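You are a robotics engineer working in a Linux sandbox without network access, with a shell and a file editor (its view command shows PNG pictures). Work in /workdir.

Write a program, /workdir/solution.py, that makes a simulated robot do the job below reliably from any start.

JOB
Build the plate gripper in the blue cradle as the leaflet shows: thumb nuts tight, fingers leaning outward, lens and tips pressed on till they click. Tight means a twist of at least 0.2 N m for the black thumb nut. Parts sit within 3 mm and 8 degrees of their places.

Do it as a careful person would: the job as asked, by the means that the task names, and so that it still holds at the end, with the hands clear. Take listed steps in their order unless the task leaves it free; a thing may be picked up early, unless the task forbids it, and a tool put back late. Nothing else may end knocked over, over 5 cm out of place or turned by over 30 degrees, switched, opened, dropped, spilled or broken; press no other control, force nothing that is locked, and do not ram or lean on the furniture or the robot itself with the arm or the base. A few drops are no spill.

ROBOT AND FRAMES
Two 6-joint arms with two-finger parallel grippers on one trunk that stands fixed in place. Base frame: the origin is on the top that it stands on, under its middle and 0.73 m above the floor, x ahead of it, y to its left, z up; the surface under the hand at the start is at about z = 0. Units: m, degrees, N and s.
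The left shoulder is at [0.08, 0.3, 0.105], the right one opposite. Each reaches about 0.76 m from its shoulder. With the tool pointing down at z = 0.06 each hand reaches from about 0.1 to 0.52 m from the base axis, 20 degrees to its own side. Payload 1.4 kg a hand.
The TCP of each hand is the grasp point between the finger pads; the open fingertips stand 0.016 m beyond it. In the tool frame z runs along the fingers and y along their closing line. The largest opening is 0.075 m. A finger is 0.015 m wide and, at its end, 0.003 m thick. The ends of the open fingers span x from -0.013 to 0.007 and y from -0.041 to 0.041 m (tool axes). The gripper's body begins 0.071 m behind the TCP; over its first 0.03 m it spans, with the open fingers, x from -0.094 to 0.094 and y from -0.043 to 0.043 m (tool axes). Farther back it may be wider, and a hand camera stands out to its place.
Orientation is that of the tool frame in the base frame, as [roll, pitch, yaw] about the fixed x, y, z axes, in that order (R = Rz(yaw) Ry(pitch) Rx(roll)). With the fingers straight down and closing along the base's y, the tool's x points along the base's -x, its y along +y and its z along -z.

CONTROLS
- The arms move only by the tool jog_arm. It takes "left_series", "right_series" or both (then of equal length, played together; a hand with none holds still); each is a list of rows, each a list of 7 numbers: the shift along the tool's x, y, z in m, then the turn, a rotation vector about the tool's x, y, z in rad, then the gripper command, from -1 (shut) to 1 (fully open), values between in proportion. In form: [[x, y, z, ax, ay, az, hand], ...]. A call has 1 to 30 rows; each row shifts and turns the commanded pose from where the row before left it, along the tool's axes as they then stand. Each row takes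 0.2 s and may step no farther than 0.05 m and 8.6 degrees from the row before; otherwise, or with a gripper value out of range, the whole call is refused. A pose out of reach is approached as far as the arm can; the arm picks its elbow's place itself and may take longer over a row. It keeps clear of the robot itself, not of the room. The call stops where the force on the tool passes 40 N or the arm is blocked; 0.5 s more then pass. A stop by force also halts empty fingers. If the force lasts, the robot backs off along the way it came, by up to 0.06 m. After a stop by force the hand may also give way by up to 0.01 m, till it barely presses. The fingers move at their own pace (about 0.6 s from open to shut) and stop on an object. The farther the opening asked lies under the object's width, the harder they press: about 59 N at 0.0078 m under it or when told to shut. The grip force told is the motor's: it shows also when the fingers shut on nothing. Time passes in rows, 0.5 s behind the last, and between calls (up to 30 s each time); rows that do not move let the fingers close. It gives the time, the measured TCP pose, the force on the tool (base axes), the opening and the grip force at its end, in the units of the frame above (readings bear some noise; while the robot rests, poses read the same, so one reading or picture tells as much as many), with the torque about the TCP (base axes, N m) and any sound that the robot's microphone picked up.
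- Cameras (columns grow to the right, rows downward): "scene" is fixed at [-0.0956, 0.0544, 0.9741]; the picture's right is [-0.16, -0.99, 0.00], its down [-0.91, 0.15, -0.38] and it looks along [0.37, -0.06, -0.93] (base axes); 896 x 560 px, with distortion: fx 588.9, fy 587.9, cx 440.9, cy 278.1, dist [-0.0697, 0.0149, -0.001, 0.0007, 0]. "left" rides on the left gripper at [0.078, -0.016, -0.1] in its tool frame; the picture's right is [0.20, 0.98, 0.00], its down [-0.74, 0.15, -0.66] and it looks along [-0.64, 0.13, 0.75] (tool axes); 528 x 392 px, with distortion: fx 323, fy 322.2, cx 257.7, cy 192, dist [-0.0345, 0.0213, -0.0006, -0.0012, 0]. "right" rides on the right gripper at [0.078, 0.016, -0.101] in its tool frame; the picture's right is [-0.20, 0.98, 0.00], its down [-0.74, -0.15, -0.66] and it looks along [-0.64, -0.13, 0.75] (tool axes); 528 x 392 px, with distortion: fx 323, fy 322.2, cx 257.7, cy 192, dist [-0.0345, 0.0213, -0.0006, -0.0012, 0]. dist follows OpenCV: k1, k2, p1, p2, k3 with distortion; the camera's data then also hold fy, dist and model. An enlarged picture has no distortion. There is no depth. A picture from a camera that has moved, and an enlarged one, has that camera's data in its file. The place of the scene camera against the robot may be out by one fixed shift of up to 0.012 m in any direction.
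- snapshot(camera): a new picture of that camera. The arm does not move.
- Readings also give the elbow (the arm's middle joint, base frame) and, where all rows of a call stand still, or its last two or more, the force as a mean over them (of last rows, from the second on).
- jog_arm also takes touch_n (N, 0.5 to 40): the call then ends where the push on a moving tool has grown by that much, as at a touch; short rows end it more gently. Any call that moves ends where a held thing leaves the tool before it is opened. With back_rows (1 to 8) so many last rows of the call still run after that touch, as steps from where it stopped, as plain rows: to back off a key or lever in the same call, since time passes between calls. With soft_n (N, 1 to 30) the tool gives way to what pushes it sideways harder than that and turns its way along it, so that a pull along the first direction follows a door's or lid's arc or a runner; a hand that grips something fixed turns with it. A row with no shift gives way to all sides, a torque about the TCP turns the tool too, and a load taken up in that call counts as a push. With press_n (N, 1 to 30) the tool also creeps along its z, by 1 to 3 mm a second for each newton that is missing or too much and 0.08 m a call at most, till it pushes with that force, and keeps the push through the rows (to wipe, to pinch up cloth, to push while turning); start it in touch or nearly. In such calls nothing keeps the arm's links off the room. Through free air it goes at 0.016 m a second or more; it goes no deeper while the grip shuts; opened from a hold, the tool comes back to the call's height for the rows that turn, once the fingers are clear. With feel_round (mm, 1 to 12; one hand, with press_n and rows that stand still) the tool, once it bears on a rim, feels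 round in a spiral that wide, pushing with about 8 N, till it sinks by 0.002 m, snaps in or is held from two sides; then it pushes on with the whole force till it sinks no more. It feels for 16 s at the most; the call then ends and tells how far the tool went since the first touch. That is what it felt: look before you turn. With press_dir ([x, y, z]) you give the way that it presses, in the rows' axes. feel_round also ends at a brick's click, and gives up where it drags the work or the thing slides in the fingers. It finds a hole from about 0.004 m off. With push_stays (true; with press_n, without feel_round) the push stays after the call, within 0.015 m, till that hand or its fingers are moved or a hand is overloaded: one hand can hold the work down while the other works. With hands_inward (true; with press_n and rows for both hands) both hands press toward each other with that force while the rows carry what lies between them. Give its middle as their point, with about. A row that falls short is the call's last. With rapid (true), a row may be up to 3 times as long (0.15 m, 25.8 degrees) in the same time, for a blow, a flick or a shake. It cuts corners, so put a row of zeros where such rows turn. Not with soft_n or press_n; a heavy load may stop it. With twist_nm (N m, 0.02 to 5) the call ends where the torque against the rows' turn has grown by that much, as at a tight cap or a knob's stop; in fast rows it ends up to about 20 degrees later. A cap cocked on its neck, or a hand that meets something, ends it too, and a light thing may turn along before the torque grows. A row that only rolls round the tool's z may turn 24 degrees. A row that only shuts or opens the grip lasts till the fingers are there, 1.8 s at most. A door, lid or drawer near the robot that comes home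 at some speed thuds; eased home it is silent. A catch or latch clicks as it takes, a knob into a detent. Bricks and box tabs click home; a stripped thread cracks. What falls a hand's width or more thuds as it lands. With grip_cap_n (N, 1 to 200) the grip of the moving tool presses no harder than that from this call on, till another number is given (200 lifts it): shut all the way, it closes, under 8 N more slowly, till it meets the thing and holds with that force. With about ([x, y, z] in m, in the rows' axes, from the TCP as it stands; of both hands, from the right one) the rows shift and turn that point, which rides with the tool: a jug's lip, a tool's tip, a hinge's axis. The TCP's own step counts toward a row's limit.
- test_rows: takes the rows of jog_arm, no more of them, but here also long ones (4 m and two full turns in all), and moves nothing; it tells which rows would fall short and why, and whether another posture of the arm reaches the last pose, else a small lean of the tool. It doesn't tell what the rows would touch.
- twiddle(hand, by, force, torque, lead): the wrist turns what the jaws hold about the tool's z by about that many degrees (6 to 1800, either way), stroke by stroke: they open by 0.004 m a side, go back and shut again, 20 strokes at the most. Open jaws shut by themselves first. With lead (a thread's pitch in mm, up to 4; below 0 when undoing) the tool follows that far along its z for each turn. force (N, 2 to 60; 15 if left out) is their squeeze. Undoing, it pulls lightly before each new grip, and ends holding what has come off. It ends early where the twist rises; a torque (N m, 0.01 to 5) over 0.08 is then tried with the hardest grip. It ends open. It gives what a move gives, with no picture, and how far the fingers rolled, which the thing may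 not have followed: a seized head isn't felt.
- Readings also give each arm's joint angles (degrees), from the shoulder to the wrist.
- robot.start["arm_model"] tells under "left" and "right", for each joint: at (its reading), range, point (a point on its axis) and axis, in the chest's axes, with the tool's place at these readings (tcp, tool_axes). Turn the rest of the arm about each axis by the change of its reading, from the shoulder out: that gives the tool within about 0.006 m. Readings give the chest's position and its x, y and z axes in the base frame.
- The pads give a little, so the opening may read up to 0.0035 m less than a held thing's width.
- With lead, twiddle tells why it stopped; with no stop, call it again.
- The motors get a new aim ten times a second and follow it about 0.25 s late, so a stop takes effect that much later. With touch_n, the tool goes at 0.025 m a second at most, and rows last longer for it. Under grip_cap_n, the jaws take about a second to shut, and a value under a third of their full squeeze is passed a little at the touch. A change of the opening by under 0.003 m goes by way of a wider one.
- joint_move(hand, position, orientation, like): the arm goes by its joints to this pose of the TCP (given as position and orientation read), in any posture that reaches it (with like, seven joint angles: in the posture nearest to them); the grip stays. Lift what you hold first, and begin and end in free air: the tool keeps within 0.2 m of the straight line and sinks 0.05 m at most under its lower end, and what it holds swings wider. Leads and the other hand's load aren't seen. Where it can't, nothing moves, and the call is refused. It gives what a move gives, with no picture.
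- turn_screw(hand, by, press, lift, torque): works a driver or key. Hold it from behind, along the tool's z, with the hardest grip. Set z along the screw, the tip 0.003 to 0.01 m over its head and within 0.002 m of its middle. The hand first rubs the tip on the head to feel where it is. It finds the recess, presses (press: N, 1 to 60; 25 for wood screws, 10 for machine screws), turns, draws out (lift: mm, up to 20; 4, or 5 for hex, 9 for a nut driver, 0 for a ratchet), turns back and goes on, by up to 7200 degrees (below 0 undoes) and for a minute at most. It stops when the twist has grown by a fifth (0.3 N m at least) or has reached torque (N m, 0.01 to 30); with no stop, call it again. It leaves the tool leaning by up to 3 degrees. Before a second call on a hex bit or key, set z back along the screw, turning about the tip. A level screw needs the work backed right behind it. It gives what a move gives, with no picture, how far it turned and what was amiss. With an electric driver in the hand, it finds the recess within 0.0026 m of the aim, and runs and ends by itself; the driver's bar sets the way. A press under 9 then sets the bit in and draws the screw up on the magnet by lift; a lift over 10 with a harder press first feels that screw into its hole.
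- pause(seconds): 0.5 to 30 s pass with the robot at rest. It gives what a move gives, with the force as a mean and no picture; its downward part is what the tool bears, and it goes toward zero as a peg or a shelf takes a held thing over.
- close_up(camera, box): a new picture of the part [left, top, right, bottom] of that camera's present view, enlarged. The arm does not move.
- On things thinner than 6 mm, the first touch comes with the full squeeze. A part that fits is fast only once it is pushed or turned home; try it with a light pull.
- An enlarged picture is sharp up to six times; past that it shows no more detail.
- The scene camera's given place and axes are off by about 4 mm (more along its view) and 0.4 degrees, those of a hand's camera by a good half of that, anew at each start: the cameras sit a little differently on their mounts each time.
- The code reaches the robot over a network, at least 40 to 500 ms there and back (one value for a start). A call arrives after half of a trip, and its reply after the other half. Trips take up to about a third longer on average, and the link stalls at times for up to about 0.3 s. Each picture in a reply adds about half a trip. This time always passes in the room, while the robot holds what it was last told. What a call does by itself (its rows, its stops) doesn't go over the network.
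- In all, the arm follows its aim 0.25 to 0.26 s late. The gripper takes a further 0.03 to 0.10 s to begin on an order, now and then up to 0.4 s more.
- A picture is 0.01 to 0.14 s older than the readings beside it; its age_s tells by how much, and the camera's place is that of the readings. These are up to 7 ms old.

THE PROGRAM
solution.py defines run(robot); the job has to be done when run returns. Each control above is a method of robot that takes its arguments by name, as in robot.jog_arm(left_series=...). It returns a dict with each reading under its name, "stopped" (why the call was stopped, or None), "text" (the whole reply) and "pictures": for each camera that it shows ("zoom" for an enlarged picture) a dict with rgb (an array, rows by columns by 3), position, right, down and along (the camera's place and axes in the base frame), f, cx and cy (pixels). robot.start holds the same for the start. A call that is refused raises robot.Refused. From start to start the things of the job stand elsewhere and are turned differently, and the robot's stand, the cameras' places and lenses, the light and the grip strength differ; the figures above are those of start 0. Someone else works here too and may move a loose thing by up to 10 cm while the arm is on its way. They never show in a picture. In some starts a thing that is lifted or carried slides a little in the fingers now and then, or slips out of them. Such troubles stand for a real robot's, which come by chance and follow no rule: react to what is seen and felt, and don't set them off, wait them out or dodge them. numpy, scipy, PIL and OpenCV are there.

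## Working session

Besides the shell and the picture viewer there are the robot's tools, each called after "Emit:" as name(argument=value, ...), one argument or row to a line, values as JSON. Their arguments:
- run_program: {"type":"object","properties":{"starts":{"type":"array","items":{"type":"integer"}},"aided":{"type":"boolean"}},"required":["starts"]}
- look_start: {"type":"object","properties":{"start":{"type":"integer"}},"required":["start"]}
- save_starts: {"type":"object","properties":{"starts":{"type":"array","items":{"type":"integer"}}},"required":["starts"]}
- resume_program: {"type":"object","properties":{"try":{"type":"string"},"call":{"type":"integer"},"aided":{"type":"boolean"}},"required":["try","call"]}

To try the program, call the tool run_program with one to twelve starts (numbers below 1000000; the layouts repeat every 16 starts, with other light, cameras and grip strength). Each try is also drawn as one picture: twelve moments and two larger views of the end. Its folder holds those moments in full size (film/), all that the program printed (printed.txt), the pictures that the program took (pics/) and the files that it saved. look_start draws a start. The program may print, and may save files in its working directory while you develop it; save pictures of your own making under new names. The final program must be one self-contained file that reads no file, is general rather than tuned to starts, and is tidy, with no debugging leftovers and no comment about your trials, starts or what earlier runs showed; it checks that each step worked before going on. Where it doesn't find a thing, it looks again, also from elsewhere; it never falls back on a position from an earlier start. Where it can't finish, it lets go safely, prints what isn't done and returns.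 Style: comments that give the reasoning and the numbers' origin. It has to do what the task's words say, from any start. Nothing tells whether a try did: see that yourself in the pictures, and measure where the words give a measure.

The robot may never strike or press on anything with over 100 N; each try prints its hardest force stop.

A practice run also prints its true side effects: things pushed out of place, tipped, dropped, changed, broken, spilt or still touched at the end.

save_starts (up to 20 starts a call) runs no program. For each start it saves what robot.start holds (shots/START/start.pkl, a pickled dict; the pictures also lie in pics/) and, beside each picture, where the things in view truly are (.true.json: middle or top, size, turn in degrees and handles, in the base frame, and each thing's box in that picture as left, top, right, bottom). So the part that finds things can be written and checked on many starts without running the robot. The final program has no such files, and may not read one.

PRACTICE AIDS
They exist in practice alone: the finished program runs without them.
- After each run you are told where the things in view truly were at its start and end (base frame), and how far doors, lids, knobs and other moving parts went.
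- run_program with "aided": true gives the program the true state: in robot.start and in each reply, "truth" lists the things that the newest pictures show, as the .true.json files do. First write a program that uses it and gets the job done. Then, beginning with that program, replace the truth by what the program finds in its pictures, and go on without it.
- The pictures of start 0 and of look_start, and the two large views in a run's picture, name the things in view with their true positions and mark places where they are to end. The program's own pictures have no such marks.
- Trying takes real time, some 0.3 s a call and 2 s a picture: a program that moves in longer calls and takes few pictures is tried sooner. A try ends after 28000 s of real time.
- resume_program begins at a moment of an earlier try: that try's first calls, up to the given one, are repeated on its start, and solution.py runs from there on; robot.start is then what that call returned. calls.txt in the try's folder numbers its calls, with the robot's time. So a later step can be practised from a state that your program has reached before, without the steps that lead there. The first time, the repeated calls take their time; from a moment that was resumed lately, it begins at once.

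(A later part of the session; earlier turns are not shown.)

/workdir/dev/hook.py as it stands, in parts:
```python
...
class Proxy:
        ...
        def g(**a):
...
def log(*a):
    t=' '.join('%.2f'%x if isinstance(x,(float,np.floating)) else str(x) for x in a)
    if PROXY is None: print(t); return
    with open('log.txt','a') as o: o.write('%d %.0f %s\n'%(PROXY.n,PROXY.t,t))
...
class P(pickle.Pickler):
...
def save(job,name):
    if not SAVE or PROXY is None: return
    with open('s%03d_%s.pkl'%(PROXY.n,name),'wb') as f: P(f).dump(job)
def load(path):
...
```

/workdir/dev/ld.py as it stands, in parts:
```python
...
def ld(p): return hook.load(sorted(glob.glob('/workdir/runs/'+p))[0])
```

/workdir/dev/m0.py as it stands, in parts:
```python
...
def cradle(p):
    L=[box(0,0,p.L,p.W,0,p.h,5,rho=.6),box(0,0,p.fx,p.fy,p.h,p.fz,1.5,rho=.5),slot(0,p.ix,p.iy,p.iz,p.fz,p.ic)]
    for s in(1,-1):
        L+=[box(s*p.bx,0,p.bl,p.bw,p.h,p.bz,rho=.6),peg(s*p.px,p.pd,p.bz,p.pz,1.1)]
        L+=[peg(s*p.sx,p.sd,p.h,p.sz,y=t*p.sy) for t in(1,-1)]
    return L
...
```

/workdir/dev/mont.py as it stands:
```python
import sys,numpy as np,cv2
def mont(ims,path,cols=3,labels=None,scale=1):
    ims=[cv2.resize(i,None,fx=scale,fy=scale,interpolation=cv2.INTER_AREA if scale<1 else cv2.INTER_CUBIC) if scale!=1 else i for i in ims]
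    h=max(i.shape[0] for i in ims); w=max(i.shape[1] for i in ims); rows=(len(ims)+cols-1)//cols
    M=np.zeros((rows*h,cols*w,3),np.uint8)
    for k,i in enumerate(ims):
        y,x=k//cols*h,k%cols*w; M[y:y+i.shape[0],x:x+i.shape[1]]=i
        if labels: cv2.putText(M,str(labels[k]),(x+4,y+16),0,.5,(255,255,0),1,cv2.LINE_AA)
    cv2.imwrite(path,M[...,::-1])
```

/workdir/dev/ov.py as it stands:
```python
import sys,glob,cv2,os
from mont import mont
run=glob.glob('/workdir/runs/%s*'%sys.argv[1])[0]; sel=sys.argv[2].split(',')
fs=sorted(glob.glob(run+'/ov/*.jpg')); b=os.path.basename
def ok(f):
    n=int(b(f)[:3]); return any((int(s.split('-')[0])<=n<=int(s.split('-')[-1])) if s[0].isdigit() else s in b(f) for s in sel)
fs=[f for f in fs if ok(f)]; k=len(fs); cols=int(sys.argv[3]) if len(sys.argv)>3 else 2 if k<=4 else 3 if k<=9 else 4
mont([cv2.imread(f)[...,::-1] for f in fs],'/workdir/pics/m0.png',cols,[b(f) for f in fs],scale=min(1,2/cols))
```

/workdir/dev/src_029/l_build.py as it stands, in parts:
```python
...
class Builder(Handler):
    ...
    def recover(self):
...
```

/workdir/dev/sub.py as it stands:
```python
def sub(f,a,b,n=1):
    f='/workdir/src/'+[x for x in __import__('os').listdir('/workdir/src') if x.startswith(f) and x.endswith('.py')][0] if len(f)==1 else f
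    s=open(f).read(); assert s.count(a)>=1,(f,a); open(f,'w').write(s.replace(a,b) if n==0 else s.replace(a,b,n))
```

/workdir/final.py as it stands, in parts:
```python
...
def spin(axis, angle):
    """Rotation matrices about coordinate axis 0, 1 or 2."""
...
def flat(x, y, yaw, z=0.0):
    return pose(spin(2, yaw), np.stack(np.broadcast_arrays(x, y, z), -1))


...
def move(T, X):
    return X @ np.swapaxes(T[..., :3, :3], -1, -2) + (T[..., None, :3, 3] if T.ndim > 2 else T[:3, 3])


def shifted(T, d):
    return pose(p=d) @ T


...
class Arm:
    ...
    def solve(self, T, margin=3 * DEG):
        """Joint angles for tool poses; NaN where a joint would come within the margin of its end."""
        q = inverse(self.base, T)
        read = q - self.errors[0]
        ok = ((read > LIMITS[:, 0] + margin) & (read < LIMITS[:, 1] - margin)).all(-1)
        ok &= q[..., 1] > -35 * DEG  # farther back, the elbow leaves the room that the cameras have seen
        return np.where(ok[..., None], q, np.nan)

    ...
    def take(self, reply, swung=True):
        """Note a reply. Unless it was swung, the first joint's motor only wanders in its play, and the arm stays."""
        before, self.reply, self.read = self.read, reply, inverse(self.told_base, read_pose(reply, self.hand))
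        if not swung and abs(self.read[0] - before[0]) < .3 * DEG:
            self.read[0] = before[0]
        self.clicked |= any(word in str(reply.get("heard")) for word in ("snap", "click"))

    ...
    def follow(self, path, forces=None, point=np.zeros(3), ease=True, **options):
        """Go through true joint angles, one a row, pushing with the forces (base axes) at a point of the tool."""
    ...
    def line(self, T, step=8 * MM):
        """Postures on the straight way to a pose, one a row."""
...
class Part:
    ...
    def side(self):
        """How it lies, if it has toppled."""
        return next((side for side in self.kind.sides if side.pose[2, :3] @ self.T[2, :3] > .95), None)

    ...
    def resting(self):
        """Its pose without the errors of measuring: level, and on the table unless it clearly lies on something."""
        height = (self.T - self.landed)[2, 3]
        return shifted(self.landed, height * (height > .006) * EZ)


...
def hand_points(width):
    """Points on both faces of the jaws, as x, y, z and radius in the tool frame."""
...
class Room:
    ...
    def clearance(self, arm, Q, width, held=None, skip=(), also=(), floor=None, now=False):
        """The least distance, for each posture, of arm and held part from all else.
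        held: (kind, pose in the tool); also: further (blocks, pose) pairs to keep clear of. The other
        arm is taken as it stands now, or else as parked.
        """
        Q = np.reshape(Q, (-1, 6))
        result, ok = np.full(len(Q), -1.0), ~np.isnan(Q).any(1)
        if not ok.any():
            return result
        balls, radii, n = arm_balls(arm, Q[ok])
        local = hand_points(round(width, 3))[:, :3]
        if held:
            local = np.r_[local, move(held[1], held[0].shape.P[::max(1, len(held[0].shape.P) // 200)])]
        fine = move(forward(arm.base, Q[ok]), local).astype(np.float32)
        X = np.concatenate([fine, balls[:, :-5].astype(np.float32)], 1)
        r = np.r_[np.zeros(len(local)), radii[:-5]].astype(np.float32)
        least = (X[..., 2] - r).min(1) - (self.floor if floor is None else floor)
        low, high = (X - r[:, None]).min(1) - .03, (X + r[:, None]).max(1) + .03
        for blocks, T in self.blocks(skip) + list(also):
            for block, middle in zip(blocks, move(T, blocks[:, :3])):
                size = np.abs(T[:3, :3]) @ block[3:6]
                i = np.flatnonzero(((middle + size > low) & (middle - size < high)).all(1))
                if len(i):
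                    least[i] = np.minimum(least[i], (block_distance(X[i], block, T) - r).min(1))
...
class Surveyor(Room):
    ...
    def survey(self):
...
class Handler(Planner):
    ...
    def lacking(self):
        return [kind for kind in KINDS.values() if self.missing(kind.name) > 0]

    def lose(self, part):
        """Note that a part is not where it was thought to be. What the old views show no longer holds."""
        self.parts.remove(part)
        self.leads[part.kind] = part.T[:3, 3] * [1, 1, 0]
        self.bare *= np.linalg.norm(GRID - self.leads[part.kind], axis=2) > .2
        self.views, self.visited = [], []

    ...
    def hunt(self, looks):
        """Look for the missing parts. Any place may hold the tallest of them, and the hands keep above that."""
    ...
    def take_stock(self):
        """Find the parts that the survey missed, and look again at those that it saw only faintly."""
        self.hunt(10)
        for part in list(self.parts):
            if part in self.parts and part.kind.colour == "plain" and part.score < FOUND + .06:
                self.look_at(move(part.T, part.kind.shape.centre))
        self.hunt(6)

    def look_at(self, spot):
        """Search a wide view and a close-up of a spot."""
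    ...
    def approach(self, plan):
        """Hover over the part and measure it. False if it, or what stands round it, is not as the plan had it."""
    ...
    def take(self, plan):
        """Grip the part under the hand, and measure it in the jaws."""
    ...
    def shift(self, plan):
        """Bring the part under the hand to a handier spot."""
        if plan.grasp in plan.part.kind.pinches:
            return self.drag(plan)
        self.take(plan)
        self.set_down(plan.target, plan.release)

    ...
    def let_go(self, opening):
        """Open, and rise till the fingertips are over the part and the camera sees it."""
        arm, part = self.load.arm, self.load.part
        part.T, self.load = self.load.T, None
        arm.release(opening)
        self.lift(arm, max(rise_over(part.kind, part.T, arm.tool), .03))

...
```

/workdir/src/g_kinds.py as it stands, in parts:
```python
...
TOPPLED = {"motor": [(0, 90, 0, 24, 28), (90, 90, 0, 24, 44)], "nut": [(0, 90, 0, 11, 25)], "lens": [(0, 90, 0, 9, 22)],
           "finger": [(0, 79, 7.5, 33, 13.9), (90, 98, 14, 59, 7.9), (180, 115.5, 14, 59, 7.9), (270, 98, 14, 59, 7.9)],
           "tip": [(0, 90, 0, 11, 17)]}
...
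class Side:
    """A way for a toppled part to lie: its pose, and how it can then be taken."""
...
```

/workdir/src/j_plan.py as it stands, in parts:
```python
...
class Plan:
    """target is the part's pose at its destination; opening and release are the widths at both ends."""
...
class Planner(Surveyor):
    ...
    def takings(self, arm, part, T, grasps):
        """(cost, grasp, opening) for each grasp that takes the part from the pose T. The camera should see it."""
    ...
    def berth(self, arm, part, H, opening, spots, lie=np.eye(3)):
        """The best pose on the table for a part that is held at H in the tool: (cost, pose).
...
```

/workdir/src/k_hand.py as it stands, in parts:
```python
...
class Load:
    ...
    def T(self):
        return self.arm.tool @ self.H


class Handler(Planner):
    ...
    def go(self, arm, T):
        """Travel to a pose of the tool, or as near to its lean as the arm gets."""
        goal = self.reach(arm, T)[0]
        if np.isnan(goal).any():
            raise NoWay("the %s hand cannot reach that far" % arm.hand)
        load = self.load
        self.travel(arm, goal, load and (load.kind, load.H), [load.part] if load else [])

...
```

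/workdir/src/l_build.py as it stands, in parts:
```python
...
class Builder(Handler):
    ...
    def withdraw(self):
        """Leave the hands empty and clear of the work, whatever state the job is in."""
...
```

```bash
cd /workdir; ls runs | tail -8; sed -n 1,200p runs/042_start2/log.txt | awk '$1>=70 && $1<=112' | cut -c1-150; cd dev; python ov.py 042_start2 84-100 4
```

```text
042_start0
042_start1
042_start2
042_start4
042_start6
042_start7
042_start8
042_start9
71 216 locate finger [ 0.54  0.24  0.28  0.24 -0.54  0.16] 0.59
72 222 at grasp [ 0.4   0.29  0.18 -0.02  0.03  0.09] [-0.1  0.1  0.4]
73 223 gripped 23.70 24.00 56.40
74 223 in hand [ 0.98 -1.14 -0.93 -0.76 -0.08 -0.49] 0.53
74 223 topple 0.85 [[ 0.49 -0.49  0.72]
78 237 hunt ['finger'] [ 0.26 -0.26  0.  ]
80 241 plan finger right (0, np.float64(5.320191428234059), 13.9, 0, -16, 0) 0 0.94 0.21 1.00 6.71
83 253 locate finger [ 0.14  0.05  0.71  0.38  0.14 -0.02] 0.69
85 259 at grasp [ 0.49 -0.42  0.03 -0.16 -0.18  0.02] [-1.2  0.2  0.9]
86 260 gripped 12.90 13.90 55.70
87 260 in hand [-0.96  0.01  0.16 -0.36  0.46 -0.16] 0.67
91 276 load [ 0.26 -0.09  0.13 -0.13  0.4   0.92] 0.65 0.67
94 284 hunt [] [0.5  0.14 0.  ]
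97 294 gone finger [0.5  0.14 0.  ] 0.06 0.56
98 294 hunt ['finger'] [0.5  0.14 0.  ]
101 307 hunt ['finger'] [0.6  0.2  0.03]
105 330 hunt ['finger'] [0.54 0.26 0.03]
107 344 gone slider [ 0.48  0.22 -0.  ] 0.01 0.00
108 344 hunt ['finger'] [0.5  0.14 0.  ]
111 352 hunt ['finger'] [0.47 0.05 0.  ]
```

View /workdir/pics/m0.png

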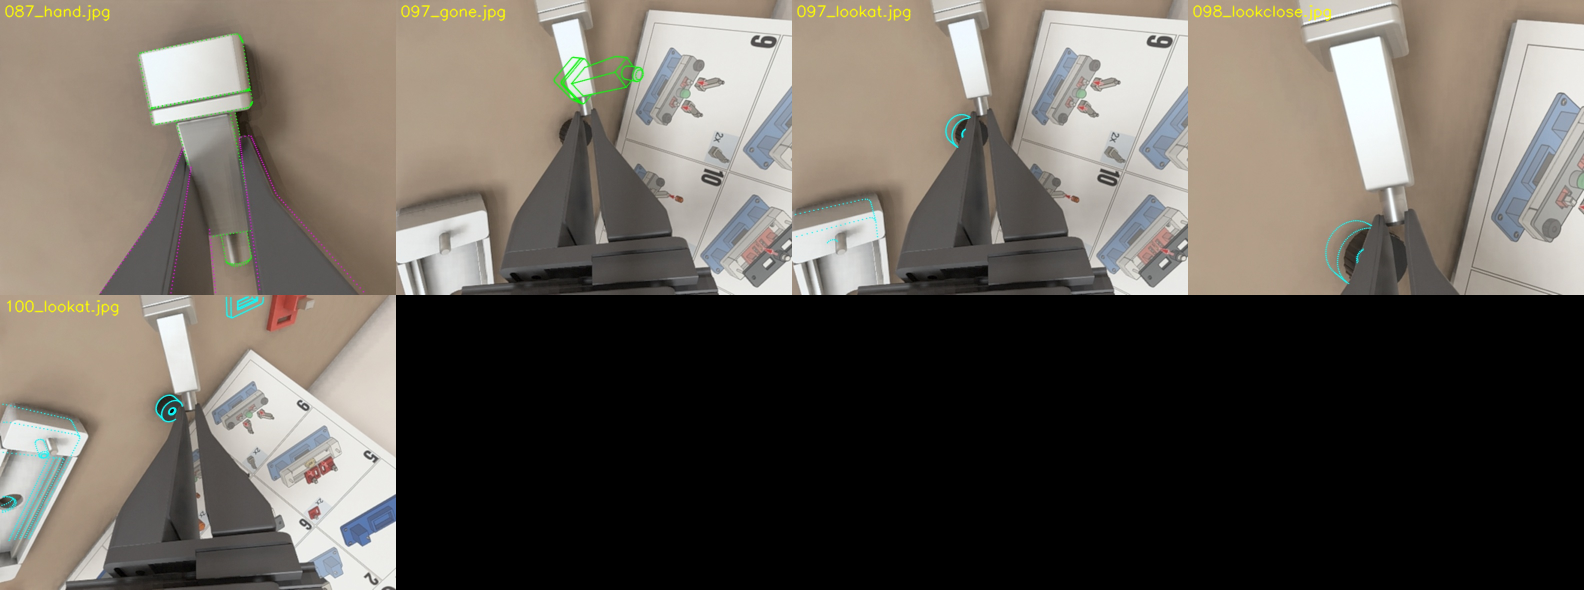

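```bash
cd /workdir; python - <<'E'
import json
for l in open('runs/042_start2/replies.txt'):
    n,k,r=json.loads(l)
    if 88<=n<=97: print(n,k,r['right_position'],r['right_orientation'],r['right_grip_width'],r['right_joint angles'],r['stopped'])
E
cat src/e_arm.py
```

```text
88 jog_arm [0.2859, -0.2826, 0.0386] [-178.8, -17.7, 136.0] 0.0129 [-8.5, 15.0, 0.0, 113.4, 66.9, 80.8, 34.0] None
89 jog_arm [0.4862, -0.0636, 0.1352] [166.7, 32.5, -168.6] 0.0129 [26.2, 25.8, 0.0, 74.9, 44.8, 84.9, 12.5] None
90 jog_arm [0.494, 0.1399, 0.0553] [176.7, 56.5, -137.1] 0.0129 [44.8, 43.1, 0.0, 77.6, 2.7, 88.4, 1.1] None
92 jog_arm [0.4973, 0.1397, 0.0392] [176.1, 57.2, -138.7] 0.0129 [44.8, 44.5, 0.0, 79.6, -1.3, 89.1, 1.9] None
93 jog_arm [0.4963, 0.1406, 0.0393] [176.1, 57.2, -138.6] 0.0279 [44.9, 44.5, 0.0, 79.5, -1.3, 89.1, 1.9] None
94 jog_arm [0.496, 0.14, 0.0722] [176.2, 56.3, -138.5] 0.0279 [44.9, 42.4, 0.0, 74.7, 6.5, 89.1, 1.9] None
95 jog_arm [0.4629, 0.0966, 0.067] [147.5, -10.2, 120.8] 0.0064 [39.0, 36.7, 0.0, 80.3, 29.3, 85.9, 102.4] None
96 jog_arm [0.4628, 0.0994, 0.0681] [146.8, -10.3, 121.1] 0.0064 [39.2, 36.7, 0.0, 80.4, 28.6, 86.0, 102.4] None
from d_parts import *  # build: skip


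class Trouble(Exception):
    """A step did not work; the text says what was seen or felt."""


class NoWay(Trouble):
    """A move was not made, or not to its end, for want of reach or room."""


# ----------------------------------------------------------------------------
# One arm. Its readings are off by a fixed angle in each joint, by some play and
# by some sag, all of which calibrate() finds. Its joints stay behind their
# command by their friction, so each command is set ahead by a lag that is
# learnt on the way.
# ----------------------------------------------------------------------------

STIFFNESS = np.array([80, 80, 80, 10, 10, 10.])  # N m / rad: torque read against lag, pressing on the table
SCATTER = np.array([.22, .15, .2, .12, .12, .12]) * DEG  # of where a joint stops: its friction varies along its way
FULL_OPENING = .075
ROW_SHIFT, ROW_TURN = .04, 7.5 * DEG  # safely under the limits of a row
PICTURE = np.array([528, 392])
SHIFT_ONLY = np.diag([1., 1, 1, 0, 0, 0])


class Arm:
    # Rows: joint offsets, play, sag for each metre of lever, twist of the camera's mount, shift of the base.
    PRIOR = np.outer([0, 1, 0, 0, 0], np.array([.17, .05, .05, .08, .15, .1]) * DEG)
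    SPREAD = np.array([np.array([1.5, 1, 1, 4, 1.5, 1.5]) * DEG, np.full(6, .06 * DEG),
                       np.array([.01, 1, 1, 2, 2, .01]) * DEG, [.5 * MM] * 3 + [.25 * DEG] * 3, np.full(6, .03)])

    def __init__(self, robot, hand):
        self.robot, self.hand, self.told_base, self.reply = robot, hand, BASES[hand], robot.start
        self.side = 1 if hand == "left" else -1
        self.lens = robot.start["pictures"][hand]
        self.told_mount = inv(read_pose(robot.start, hand)) @ camera_pose(self.lens)
        self.mount, self.errors = self.told_mount, self.PRIOR.copy()
        self.command = self.home = self.read = inverse(self.told_base, read_pose(robot.start, hand))
        self.aim, self.synced, self.clicked = FULL_OPENING, False, False
        # How far each joint stays behind its command, going up and going down: on average, and where it last stopped.
        self.lags = np.outer(BOTH, [.45, .8, .9, .65, .7, .55]) * DEG
        self.last_way, self.last_lag = np.zeros(6), np.zeros(6)
        self.weight, self.burden = 0.0, np.zeros(3)  # of what it holds, and where that lies in the tool frame

    # -- where it is ---------------------------------------------------------

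    @property
    def base(self):
        return self.told_base + self.errors[4, :3]

    @property
    def width(self):
        return self.reply[self.hand + "_grip_width"]

    @property
    def force(self):
        return np.array(self.reply.get(self.hand + "_mean force", self.reply[self.hand + "_wrist_force"]))

    def levers(self, q):
        """How far the hand sinks for each radian of each joint."""
        T, points, axes = chain(self.base, q)
        middle = points[..., 5:, :] + .06 * T[..., None, :3, 2]
        return -np.cross(axes, middle - points)[..., 2]

    def terms(self, read, command):
        """What the first three rows of the errors are multiplied with."""
        return np.array([np.ones(6), -np.tanh((command - read) / (.3 * DEG)), self.levers(read)])

    def true(self, read, command):
        return read + (self.errors[:3] * self.terms(read, command)).sum(0)

    def as_read(self, q):
        return q - self.errors[0] - self.errors[2] * self.levers(q)

    @property
    def q(self):
        return self.true(self.read, self.command)

    @property
    def tool(self):
        return forward(self.base, self.q)

    @property
    def camera_in_tool(self):
        return nudge(self.mount, np.zeros(3), self.errors[3])

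    def solve(self, T, margin=3 * DEG):
        """Joint angles for tool poses; NaN where a joint would come within the margin of its end."""
        q = inverse(self.base, T)
        read = q - self.errors[0]
        ok = ((read > LIMITS[:, 0] + margin) & (read < LIMITS[:, 1] - margin)).all(-1)
        ok &= q[..., 1] > -35 * DEG  # farther back, the elbow leaves the room that the cameras have seen
        return np.where(ok[..., None], q, np.nan)

    # -- moving --------------------------------------------------------------

    def take(self, reply, swung=True):
        """Note a reply. Unless it was swung, the first joint's motor only wanders in its play, and the arm stays."""
        before, self.reply, self.read = self.read, reply, inverse(self.told_base, read_pose(reply, self.hand))
        if not swung and abs(self.read[0] - before[0]) < .3 * DEG:
            self.read[0] = before[0]
        self.clicked |= any(word in str(reply.get("heard")) for word in ("snap", "click"))

    def sync(self):
        """Rows only add to the commanded pose; a move by the joints sets it to a known one."""
        T = forward(self.told_base, self.read)
        angles = Rotation.from_matrix(T[:3, :3]).as_euler("xyz", degrees=True)
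        self.command, self.synced = self.read, True
        try:
            self.take(self.robot.joint_move(hand=self.hand, position=T[:3, 3].tolist(), orientation=angles.tolist()))
        except self.robot.Refused:
            self.synced = False

    def send(self, commands, **options):
        """Play joint commands as rows. Returns the trouble that cut the call short, if one did."""
        path = [self.command]
        for q in np.reshape(commands, (-1, 6)).clip(LIMITS[:, 0] + .4 * DEG, LIMITS[:, 1] - .4 * DEG):
            d = gap(forward(self.base, path[-1]), forward(self.base, q))
            size = max(np.linalg.norm(d[:3]) / ROW_SHIFT, np.linalg.norm(d[3:]) / ROW_TURN,
                       np.abs(q - path[-1]).max() / (1.2 * ROW_TURN))
            path += list(np.linspace(path[-1], q, int(size) + 2)[1:])
        T = forward(self.base, path)
        grip = float(np.clip(2 * self.aim / FULL_OPENING - 1, -1, 1))
        rows = [np.r_[d[:3, 3], rotvec(d[:3, :3])].round(8).tolist() + [grip] for d in inv(T[:-1]) @ T[1:]]
        for i in range(0, len(rows), 30):
            reply = self.robot.jog_arm(**{self.hand + "_series": rows[i:i + 30]}, **options)
            self.take(reply, np.ptp(path, axis=0)[0] > .05 * DEG or abs(self.width - reply[self.hand + "_grip_width"]) > MM)
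            self.command = path[min(i + 30, len(rows))]
            hook.moved(self, path[i:i + 31])  # build: skip
            if self.reply["stopped"] or any("out of reach" in key for key in self.reply):
                self.command, self.synced = self.read, False
                return Trouble(self.reply["stopped"]) if self.reply["stopped"] else NoWay("the arm fell short")
        return None

    def pushing(self, q, force, point):
        """How far the commands must lead the joints for a force (base axes) at a point of the tool."""
        return force @ jacobian(self.base, q, move(forward(self.base, q), point))[:3] / STIFFNESS

    def holding(self, q):
        """The command that would hold a posture if there were no friction."""
        return self.as_read(q) + self.pushing(q, self.weight * EZ, self.burden)

    def lag(self, way):
        """The lag for joints that go up (1) or down (-1); for those at rest (0), the middle of their friction."""
        return self.lags.mean(0) + way * (self.lags[0] - self.lags[1]) / 2

    def play(self, commands, way, rest, **options):
        """Send commands. With a rest, wait for the slow wrist, then ease off so that no joint creeps on."""
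        before = self.q
        stopped = self.send(commands + (commands[-1:] * 2 + [rest] if rest is not None else commands[-1:]), **options)
        if stopped:
            raise stopped
        if rest is None:
            self.last_way = np.zeros(6)
            return
        lag, moved = commands[-1] - self.holding(self.q), np.abs(self.q - before) > .12 * DEG
        most = way * self.lag(way) + 1.3 * DEG  # beyond that, something other than friction holds the joint
        self.last_lag = np.where(way != 0, way * np.minimum(way * lag + ~moved * .1 * DEG, most), self.last_lag)
        self.last_way = np.where(way != 0, way, self.last_way)
        self.lags += .2 * (lag - self.lags) * (np.array(BOTH)[:, None] == way) * (moved & (way * lag < most))

    def follow(self, path, forces=None, point=np.zeros(3), ease=True, **options):
        """Go through true joint angles, one a row, pushing with the forces (base axes) at a point of the tool."""
        last, way, commands = self.q, np.zeros(6), []
        for i, q in enumerate(path):
            moved = np.abs(q - last) > .1 * DEG
            way, last = np.where(moved, np.sign(q - last), way), np.where(moved, q, last)
            commands.append(self.holding(q) + self.lag(way) + (0 if forces is None else self.pushing(q, forces[i], point)))
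        self.play(commands, way, self.holding(path[-1]) + self.lag(0) if ease else None, **options)

    def shove(self, step):
        """Turn some joints by small angles; the others keep their command and stay put."""
        way, goal = np.sign(step), self.holding(self.q + step)
        lag = np.where(way == self.last_way, self.last_lag, self.lag(way))
        self.play([np.where(way, goal + lag, self.command)], way, np.where(way, goal + self.lag(0), self.command))

    def line(self, T, step=8 * MM):
        """Postures on the straight way to a pose, one a row."""
        start = self.tool
        d = gap(start, T)
        rows = int(max(np.linalg.norm(d[:3]) / step, np.linalg.norm(d[3:]) / (4 * DEG))) + 1
        Q = self.solve(np.array([blend(start, T, (i + 1) / rows) for i in range(rows)]), .5 * DEG)
        if np.isnan(Q).any():
            raise NoWay("the %s hand cannot reach that far" % self.hand)
        return list(Q)

    def miss(self, T, point, tolerance):
        """The way to the pose T at a point of the tool, and the joints' effect, both in units of the tolerance.

        The tolerance is level and in height (mm), and of tilt and yaw (degrees). All but the height count as
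        they will be when the shoulder has put the height right.
        """
        tool, scale = self.tool, np.array(tolerance)[[0, 0, 1, 2, 2, 3]] * np.repeat([MM, DEG], 3)
        way = np.r_[move(T, point) - move(tool, point), gap(tool, T)[3:]]
        J, rest = jacobian(self.base, self.q, move(tool, point)), np.eye(6)
        rest[:, 2] -= J[:, 1] / J[2, 1] - np.eye(6)[2]
        return rest @ way / scale, rest @ J / scale[:, None]

    def within(self, T, point, tolerance):
        way = self.miss(T, point, tolerance)[0]
        return max(np.hypot(*way[:2]), abs(way[2]), np.hypot(*way[3:5]), abs(way[5])) < 1

    def settle(self, T, point, tolerance, tries, easing=0.0):
        """Bring the tool to the pose T. Every joint that moves adds its scatter, so few are moved.

        The tolerance grows by the share easing with each try.
        """
        if np.linalg.norm(gap(self.tool, T)[:3]) > 7 * MM:
            self.follow(self.line(T, 5 * MM))
        for i in range(tries):
            if self.within(T, point, np.multiply(tolerance, 1 + i * easing)):
                break
            way, J = self.miss(T, point, tolerance)
            if max(abs(way[2]), np.hypot(*way[3:5]), abs(way[5])) > 1:  # these first; the wrist trims the rest later
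                way[:2], J[:2] = way[:2] / 3, J[:2] / 3
            options = []
            for chosen in itertools.product((0, 1), repeat=6):
                A = J * chosen
                step = np.linalg.solve(A.T @ A + np.eye(6) / (2 * DEG) ** 2, A.T @ way)
                options.append((np.sum((way - A @ step) ** 2) + np.sum((A * SCATTER) ** 2), step))
            step = min(options, key=lambda option: option[0])[1]
            log("    trim", way, step / DEG)  # build: skip
            if not step.any():
                break
            self.shove(step)

    def grip(self, aim, **options):
        self.aim = aim
        return self.send([self.command], **options)

    def release(self, aim):
        """Open, and stop pushing and carrying, so that the hand stays where it is."""
        self.aim, self.weight = aim, 0.0
        self.send([self.holding(self.q) + self.lag(0)] * 2)

    # -- looking -------------------------------------------------------------

    def look(self, points=None, least=88):
        """The hand camera's view, enlarged round the points if there are any."""
        box = np.r_[0, 0, PICTURE]
        if points is not None:
            X = move(inv(self.tool @ self.camera_in_tool), points)
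            u = X[:, :2] / np.maximum(X[:, 2:], .01) * self.lens["f"] + [self.lens["cx"], self.lens["cy"]]
            u = u.clip(0, PICTURE)
            size = PICTURE * np.clip(((np.ptp(u, axis=0) + 24) / PICTURE).max(), least / PICTURE[0], 1)
            corner = ((u.min(0) + u.max(0) - size) / 2).clip(0, PICTURE - size)
            box = np.r_[corner, corner + size]
        picture = self.robot.close_up(camera=self.hand, box=[int(round(b)) for b in box])["pictures"]["zoom"]
        return HandView(self, picture)


class HandView(View):
    """A hand camera's view, with the readings that it was taken at."""

    def __init__(self, arm, picture):
        super().__init__(picture, np.eye(4))
        self.arm, self.command, self.jaws = arm, arm.command, jaws(round(arm.width, 4), rails=True)
        self.read = np.r_[arm.read[0], inverse(arm.told_base, camera_pose(picture) @ inv(arm.told_mount))[1:]]
        self.renew()

    def renew(self):
        self.tool = forward(self.arm.base, self.arm.true(self.read, self.command))
        self.place(self.tool @ self.arm.camera_in_tool, [(self.jaws, self.tool)])
        return self


class Sighting:
    """The cradle's pose as a hand camera saw it."""

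    def __init__(self, view, T, information):
        self.arm, self.read, self.terms = view.arm, view.read, view.arm.terms(view.read, view.command)
        self.seen = view.to_camera @ T
        J = jacobian(self.arm.base, view.read, T[:3, 3])
        noise = np.linalg.inv(information + loose(50, 50, 20, 20)) + np.linalg.inv(loose(.15, .2, .1, .05))
        self.weight = np.linalg.inv(noise + J @ J.T * (.05 * DEG) ** 2)


def calibrate(arms, sightings, cradle):
    """Fit the arms' errors and the cradle's pose: it is fixed, and flat on the table."""
    n = Arm.PRIOR.size
    prior = np.r_[np.ones(3), np.tile(Arm.SPREAD.ravel(), len(arms)) ** -2]
    for turn in range(5):
        H = np.diag(prior)
        g = prior * np.concatenate([np.zeros(3)] + [(arm.errors - Arm.PRIOR).ravel() for arm in arms])
        for i, arm in enumerate(arms):  # at the start the fingertips lie within some 3 mm of their reading
            q, J = arm.true(arm.home, arm.home), np.zeros((3, len(prior)))
            p = forward(arm.base, q)[:3, 3]
            columns = [jacobian(arm.base, q, p) * t for t in arm.terms(arm.home, arm.home)]
            J[:, 3 + n * i:3 + n * (i + 1)] = np.hstack(columns + [0 * SHIFT_ONLY, SHIFT_ONLY])[:3]
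            H += J.T @ J / .003 ** 2
            g += J.T @ (p - forward(arm.told_base, arm.home)[:3, 3]) / .003 ** 2
        for s in sightings:
            q = s.read + (s.arm.errors[:3] * s.terms).sum(0)
            tool = forward(s.arm.base, q)
            T = tool @ s.arm.camera_in_tool @ s.seen
            Jq, R = jacobian(s.arm.base, q, T[:3, 3]), tool[:3, :3]
            Jm = np.block([[R, np.cross(R.T, T[:3, 3] - tool[:3, 3]).T], [0 * R, R]])
            J, first = np.zeros((6, len(prior))), 3 + n * arms.index(s.arm)
            J[[0, 1, 5], [0, 1, 2]] = -1
            J[:, first:first + n] = np.hstack([Jq * t for t in s.terms] + [Jm, SHIFT_ONLY])
            r = gap(cradle, T)
            W = s.weight / (1 + (turn > 1) * r @ s.weight @ r / 20)  # a bad fit counts for little
            H += J.T @ W @ J
            g += J.T @ W @ r
        x = -np.linalg.solve(H, g)
        cradle = flat(*(cradle[:2, 3] + x[:2]), yaw_of(cradle) + x[2])
        for arm, dx in zip(arms, x[3:].reshape(len(arms), *Arm.PRIOR.shape)):
            arm.errors = arm.errors + dx
    return cradle
```

```bash
cd /workdir/dev; python - <<'E'
from sub import sub
sub('h','''        local = hand_points(round(width, 3))[:, :3]
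        if held:
            local = np.r_[local, move(held[1], held[0].shape.P[::max(1, len(held[0].shape.P) // 200)])]
''','''        local = hand_points(round(width, 3))[:, :3]
        if held:
            local = np.r_[local, move(held[1], held[0].shape.P[::max(1, len(held[0].shape.P) // 200)])]
        elif now and arm.aim < width - .005:  # jaws that shut on the way must not catch anything
            local = np.r_[local, hand_points(round(arm.aim, 3))[:, :3]]
''')
sub('g','(180, 115.5, 14, 59, 7.9)','(180, 115.5, 12, 45, 13.9)')
E
cat ld.py; cat p1.py; cat q32.py; grep -n "finger" ../src/d_parts.py; grep -E "plan|TROUB|topple|hunt" ../runs/042_start6/log.txt | tail -20; ls ../runs/042_start6/*.pkl
```

```text
import sys,glob,pickle,time; sys.path[:0]=['/workdir/src','/workdir/dev']
from l_build import *
import hook
def ld(p): return hook.load(sorted(glob.glob('/workdir/runs/'+p))[0])
from p0 import *
import multiprocessing as mp
def one(s):
    job=room(s,1); rng=np.random.default_rng(s+int(sys.argv[1])*100); out=[]
    for name in sys.argv[2].split(','):
        kind=KINDS[name]
        for k,side in enumerate(kind.sides):
            part=rng.choice([p for p in job.parts if p.kind is kind]); T0=part.T
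            for _ in range(30):
                part.T=flat(*T0[:2,3],rng.uniform(0,6.28))@side.pose
                if job.is_free(kind,part.T,[part],.003): break
            t=time.time(); seat=job.cradle@flat(.04,0,0,{'motor':.008,'finger':.081,'tip':.134}.get(name,.09))
            if name=='motor': seat=job.cradle@kind.seats[0]
            r=min(np.linalg.norm(T0[:3,3]-a.base) for a in job.arms)
            try:
                plan,direct=job.plan(part,seat)
                if plan.target[2,2]<.5:
                    out.append('%s%d lay %s%d'%(name[:3],k,plan.arm.hand[0],plan.grasp.family[4])); part.T=plan.target; plan,direct=job.plan(part,seat)
                out.append('%s%d r%.2f:%s%d lean%d c%.1f %.0fs'%(name[:3],k,r,plan.arm.hand[0],plan.grasp.family[4],round(np.arccos(min(plan.target[2,2],1))/DEG),plan.cost,time.time()-t))
            except Trouble: out.append('%s%d r%.2f:FAIL(%d) %.0fs'%(name[:3],k,r,sum(len(job.takings(a,part,part.resting,side.grasps)) for a in job.arms),time.time()-t))
            part.T=T0
    return '%d '%s+' | '.join(out)
if __name__=='__main__':
    for l in mp.Pool(2).map(one,range(16)): print(l)
from p0 import *
job=room(0,1); kind=KINDS['finger']; job.parts=[]; arm=job.arms[1]
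for hold in [(90,98,14,59,7.9),(90,98,14,60,7.9)]:
  side=Side(kind,*hold); kind.sides=[side]
  for r in (.28,.36,.44):
    out=[]
    for yaw in (180,135,90,45,0):
        part=Part(kind,flat(arm.base[0]+r,arm.base[1],yaw*DEG)@side.pose); job.parts=[part]
        ways=[w for w in job.takings(arm,part,part.resting,side.grasps) if w[1].G[2,2]<-.1]
        t=sorted(w[1].family[4] for w in ways); 
        out.append('%s..%s'%(t[0],t[-1]) if t else '-')
    print(hold,r,out)
  near,far=(list(job.spots(part,t))[::4] for t in (0,55*DEG))
  print('   berth',[(g.family[4],round(job.berth(arm,part,inv(g.G),g.width+.009,near+far)[0],1)) for g in side.grasps if g.G[2,2]<-.1])
37:    "finger": Shape(
61 141 hunt [] [ 0.59 -0.29  0.03]
73 195 topple 0.91 [[-0.18 -0.67  0.72]
77 209 hunt ['finger'] [ 0.34 -0.18  0.  ]
80 213 TROUBLE neither hand can take the toppled finger
    if topple(job,part,az): break
  File "solution.py", line 14, in topple
    log('topple',cost,target[:3,2:].T)
../runs/042_start6/moves.pkl
../runs/042_start6/s064_survey.pkl
../runs/042_start6/s080_found.pkl
../runs/042_start6/s080_trouble.pkl
```

```bash
cd /workdir/dev; sed -n 30,53p ../src/d_parts.py; cat p0.py; cat > q33.py <<'E'
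from ld import *
job=ld('042_start6/s080_found*')
part=[p for p in job.parts if p.side][0]; print(part.kind.sides.index(part.side),part.T)
for arm in job.arms:
    ways=job.takings(arm,part,part.resting,part.side.grasps)
    print(arm.hand,[(round(c,1),g.family[4],round(g.G[2,2],2)) for c,g,o in ways])
for p in job.parts: print(p.kind.name,p.T[:3,3], np.linalg.norm(p.T[:2,3]-part.T[:2,3]))
E
python q33.py
```

```text
        [box(0, 42, 42.6, FOOT, 7, 2, rho=.5), slot(-12, 6, 24, FOOT, 7, .95),
         box(9, 14, 16, 7, 22, chamfer=.8), box(9, 8, 12, 22, 34, chamfer=1.2)], 1),
    "cover": Shape(
        [box(0, 180, 52, FOOT, 6, 4, rho=.6), peg(0, 22, 6, 19.8), peg(0, 14, 19.8, 27.1, 1)]
        + [slot(29 * s, 24.9, 17.4, FOOT, 6, 1) for s in BOTH] + [bore(78 * s, 6.7, FOOT, 6, 1) for s in BOTH], 2),
    "nut": Shape([peg(0, 14.5, FOOT, 4), peg(0, 25, 4.2, 16, rho=.3), bore(0, 6.8, FOOT, 16, .8)], .8),
    "lens": Shape([lathe([(22, FOOT), (22, 11.2), (21, 13), (18.4, 14.7), (13, 16.3), (5, 17)])], .8),
    "finger": Shape(
        [box(0, 24, 24, FOOT, 13, 2, rho=.4), box(0, 24, 24, 13, 17, 2, rho=.7),
         ([rect(0, 0, 15.7, 13.9, 17), rect(11.33, 0, 17.34, 13.9, 40.6), rect(14, 0, 12, 13.9, 52.6)], 1, .8),
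         peg(14, 7.9, 52.6, 63.9, 1.2)], 1),
    "tip": Shape([peg(0, 17, FOOT, 12.5), lathe([(17, 12.5), (17, 15), (12, 17.6)])], .8),
}

# One jaw in the tool frame: z, then the span along x, then inner and outer face beyond half the opening.
JAW = [(-68, -94, 7, 3.6, 31), (-54.8, -66, 7, 3, 25), (-14.1, -29.9, 6.8, 1.1, 7.8), (12.7, -6, 6.7, -.15, 3)]


@functools.lru_cache(64)
def jaws(width, rails=False):
    """The gripper at an opening; the rails are what else of it the hand's camera sees."""
    lofts = [([rect((x0 + x1) / 2, s * (width / MM + y0 + y1) / 2, x1 - x0, y1 - y0, z)
               for z, x0, x1, y0, y1 in JAW[0 if rails else 1:]], 1, 0) for s in BOTH]
    return Shape(lofts + [box(-42, 104, 150, -100, -61)] * rails, 50 if rails else 1)
from lay import *
from j_plan import *
def room(s,seed=0):
    rng=np.random.default_rng(seed*100+s)
    r=R(); r.start=pickle.load(open(f'/workdir/shots/{s}/start.pkl','rb')); job=Planner(r)
    for a in job.arms:
        a.errors[0]=rng.normal(size=6)*np.array([.5,.7,.5,0,.7,1])*DEG; a.errors[0,3]=rng.choice([-1,1])*rng.uniform(2,6)*DEG
        a.errors[4,:3]=forward(a.told_base,a.home)[:3,3]-forward(a.told_base,a.home+a.errors[0])[:3,3]
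        put(a,stance(a,35))
    job.cradle=cradles()[s]; lf=[t for t in truth(s) if t['name']=='leaflet'][0]
    job.leaflet=flat(*lf['centre'][:2],(lf['yaw']+90)*DEG)@pose(p=[-.0965,0,0])
    n=job.leaflet[:2,0]; job.outline=np.array([[*n,-n@job.leaflet[:2,3]-.2],[-1,0,-.3]])
    job.parts=[Part(KINDS[n],T) for n,T in tposes(s)]
    for i,n in enumerate(n for n in NEEDED if job.missing(n)>0): job.parts.append(Part(KINDS[n],flat(.2,.38-.76*i,1.)))
    return job
def put(a,q):
    T=forward(a.told_base,a.as_read(q)); a.command=a.as_read(q)
    a.read=a.as_read(q); a.reply=dict(a.reply); a.reply[a.hand+'_position']=T[:3,3]; a.reply[a.hand+'_orientation']=Rotation.from_matrix(T[:3,:3]).as_euler('xyz',degrees=True)
if __name__=='__main__':
  for s in map(int,sys.argv[2:]):
    job=room(s,int(sys.argv[1])); out=[]; t0=time.time()
    for kind in KINDS.values():
        belows=[None] if kind.below=='cradle' else [p for p in job.parts if p.kind.name==kind.below]
        for b in belows:
            for seat in kind.seats:
                S=(job.cradle if b is None else b.T)@seat
                part=min((p for p in job.parts if p.kind is kind and not p.seat),key=lambda p:np.linalg.norm(p.T[:3,3]-S[:3,3])); txt=kind.name[:3]
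                for k in range(3):
                    try: plan,direct=job.plan(part,S)
                    except Trouble: txt+=':FAIL'; break
                    txt+=':%s%d/%d(%.1f)'%(plan.arm.hand[0],plan.grasp.family[1],plan.grasp.family[4],plan.cost); part.T=plan.target
                    if direct: break
                part.T=S; part.seat=(b,0); out.append(txt)
    print(s,'%.0fs'%(time.time()-t0),' '.join(out))
2 [[-0.15 -0.92 -0.35  0.34]
 [-0.36  0.38 -0.85 -0.19]
 [ 0.92  0.   -0.38  0.02]
 [ 0.    0.    0.    1.  ]]
left []
right []
slider [ 0.14 -0.01  0.  ] 0.27389962095178294
slider [ 0.44 -0.37 -0.  ] 0.2002470354164357
disc [ 0.41  0.19 -0.  ] 0.3917841831194042
lens [ 0.49  0.08 -0.  ] 0.3161559797806281
tip [ 0.5  -0.22 -0.  ] 0.1626530381017829
tip [ 0.4  -0.17 -0.  ] 0.06547333033574917
cover [ 0.25 -0.22  0.  ] 0.09483139314655699
housing [0.26 0.18 0.  ] 0.38071574015024984
motor [ 0.49  0.24 -0.  ] 0.4644747597013011
nut [ 0.37  0.08 -0.  ] 0.27593138660910976
nut [0.4  0.03 0.  ] 0.2356733917040045
finger [ 0.59 -0.3  -0.  ] 0.2713962128957947
finger [ 0.34 -0.19  0.02] 0.0
```

```bash
cd /workdir/dev; cat > q33.py <<'E'
from ld import *
job=ld('042_start6/s080_found*')
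part=[p for p in job.parts if p.side][0]; arm=job.arms[1]; kind=part.kind
print(part.resting[:3,3]-part.T[:3,3])
for hold in [(12,45,13.9),(13,48,13.9),(10,38,13.9),(7.5,33,13.9),(0,8,24)]:
    side=Side(kind,180,115.5,*hold); print(hold,move(side.pose,np.array([hold[0],0,hold[1]])*MM)/MM)
    for g in side.grasps[::4]+side.grasps[1::4]:
        tool=part.resting@g.G; q=arm.solve(tool[None],4*DEG); o=g.width+.009
        print('  ',g.family[4],round(g.G[2,2],2),q[0]/DEG,job.clearance(arm,q,o,skip=[part],floor=-1)/MM,job.clearance(arm,q,o,skip=[part],also=[(kind.blocks,part.resting)],floor=0)/MM)
    break
E
python q33.py
```

```text
[-0. -0. -0.]
(12, 45, 13.9) [45.78 -0.    9.61]
   -36 -0.18 [-18.48  -0.63 145.27  32.43 -35.9   95.  ] [-2.18] [-2.18]
   -28 -0.04 [-13.81  -3.81 143.16  36.04 -27.65  99.85] [-2.15] [-2.15]
   -20 0.1 [ -8.69  -5.32 140.42  39.93 -19.4  104.69] [-2.12] [-2.12]
   -12 0.23 [ -3.34  -5.22 137.15  44.08 -11.32 109.59] [-2.56] [-2.56]
   -4 0.37 [nan nan nan nan nan nan] [-1000.] [-1000.]
   4 0.49 [nan nan nan nan nan nan] [-1000.] [-1000.]
   12 0.61 [nan nan nan nan nan nan] [-1000.] [-1000.]
   20 0.71 [nan nan nan nan nan nan] [-1000.] [-1000.]
   28 0.8 [nan nan nan nan nan nan] [-1000.] [-1000.]
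   36 0.88 [nan nan nan nan nan nan] [-1000.] [-1000.]
   44 0.94 [nan nan nan nan nan nan] [-1000.] [-1000.]
   52 0.98 [nan nan nan nan nan nan] [-1000.] [-1000.]
   -36 0.88 [ 31.2   35.94  97.49  76.92  20.35 -30.7 ] [-2.15] [-2.15]
   -28 0.8 [ 29.47  29.28 102.67  70.78  16.8  -34.6 ] [-2.17] [-2.17]
   -20 0.71 [ 27.36  22.83 107.81  64.91  12.73 -38.37] [-2.2] [-2.2]
   -12 0.61 [ 24.81  16.68 112.87  59.33   8.1  -42.03] [-2.61] [-2.61]
   -4 0.49 [ 21.8   10.92 117.82  54.05   2.86 -45.61] [-2.76] [-2.76]
   4 0.37 [ 18.27   5.56 122.52  49.31  -3.03 -49.13] [-2.78] [-2.78]
   12 0.23 [ 14.22   0.74 126.9   45.11  -9.59 -52.65] [-2.62] [-2.62]
   20 0.1 [  9.65  -3.28 131.05  41.27 -16.83 -56.19] [-2.07] [-2.07]
   28 -0.04 [  4.63  -6.33 134.93  37.75 -24.69 -59.84] [-2.1] [-2.1]
   36 -0.18 [ -0.71  -8.18 138.49  34.58 -33.07 -63.67] [-2.13] [-2.13]
   44 -0.32 [ -6.19  -8.61 141.62  31.79 -41.81 -67.83] [-2.15] [-2.15]
   52 -0.45 [-11.58  -7.38 144.19  29.52 -50.68 -72.55] [-2.18] [-2.18]
```

```bash
cd /workdir/dev; cat > mix.py <<'E'
import sys; sys.path[:0]=['/workdir/src','/workdir/dev']
from l_build import *
import hook,time,traceback
def topple(job,part,azs):
    plan=min((Plan(c+g.cost,a,part,g,o,part.T,o) for a in job.arms for c,g,o in job.takings(a,part,part.resting,part.kind.grasps)),key=lambda p:p.cost)
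    if not job.approach(plan): return False
    job.take(plan); load=job.load; arm=load.arm
    spots=list(job.spots(part,0))
    for az,lean in itertools.product(azs,(48,40)):
        lie=spin(1,lean*DEG)@spin(2,-az*DEG)
        cost,target=job.berth(arm,part,load.H,plan.opening+.02,spots,lie)
        if cost<np.inf and target[2,2]<np.cos((lean-4)*DEG): break
    log('topple',az,cost,target[:3,2:].T); print(part.kind.name,az,end=': ')
    job.go(arm,shifted(target,.03*EZ)@inv(load.H)); arm.follow(arm.line(shifted(target,.012*EZ)@inv(load.H),3*MM))
    job.let_go(min(plan.opening+.02,.075)); job.lose(part); return True
def right(job,kind):
    near=lambda p:min(np.linalg.norm(p.T[:3,3]-a.base) for a in job.arms)
    for i in range(8):
        try:
            job.hunt(6); hook.save(job,'found')
            if job.lacking(): print('lost',end=' '); break
            lying=[p for p in job.parts if p.side and p.kind is kind]
            far=[p for p in job.parts if near(p)>.65]
            if not lying and not far: print('up',end=' '); break
            part=(lying+far)[0]; t=time.process_time()
            plan,direct=job.plan(part,job.cradle@flat(.04,0,0,.13))
            if direct: print('direct'); break
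            log('plan',kind.name,plan.arm.hand,plan.grasp.family,part.side and kind.sides.index(part.side),plan.cost,near(part),plan.target[2,2],time.process_time()-t); print('s%s r%.2f t%d z%.2f'%(part.side and kind.sides.index(part.side),near(part),plan.grasp.family[4],plan.target[2,2]),end=' ')
            if job.approach(plan):
                job.shift(plan); job.look_at(part.T[:3,3])
        except Trouble as t:
            print('T',t,end=' '); log('TROUBLE',t); hook.save(job,'trouble')
            if 'neither' in str(t): break
            job.failures+=[job.trying]*bool(job.trying); job.recover()
    print()
def run(robot):
    r=hook.Proxy(robot)
    job=Builder(r); job.survey(); job.take_stock(); hook.save(job,'survey')
    rng=np.random.default_rng(int(abs(job.cradle[0,3])*1e7)%1000)
    near=lambda p:min(np.linalg.norm(p.T[:3,3]-a.base) for a in job.arms)
    try:
        far=max(job.parts,key=near)
        if near(far)>.65: right(job,far.kind)
        else:
          for name in ('finger',rng.choice(['nut','lens','tip'])):
            kind=KINDS[name]
            for _ in range(3):
                job.hunt(4); part=min((p for p in job.parts if p.kind is kind and not p.side),key=lambda p:abs(near(p)-.3))
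                if topple(job,part,list(rng.permutation([90,180,270]))+[0]): break
            right(job,kind)
    except Exception: print(traceback.format_exc()[-200:]); log(traceback.format_exc())
    job.withdraw()
E
cp mix.py ../solution.py; cd ..; python -c "import solution"
```

```text
(no output)
```

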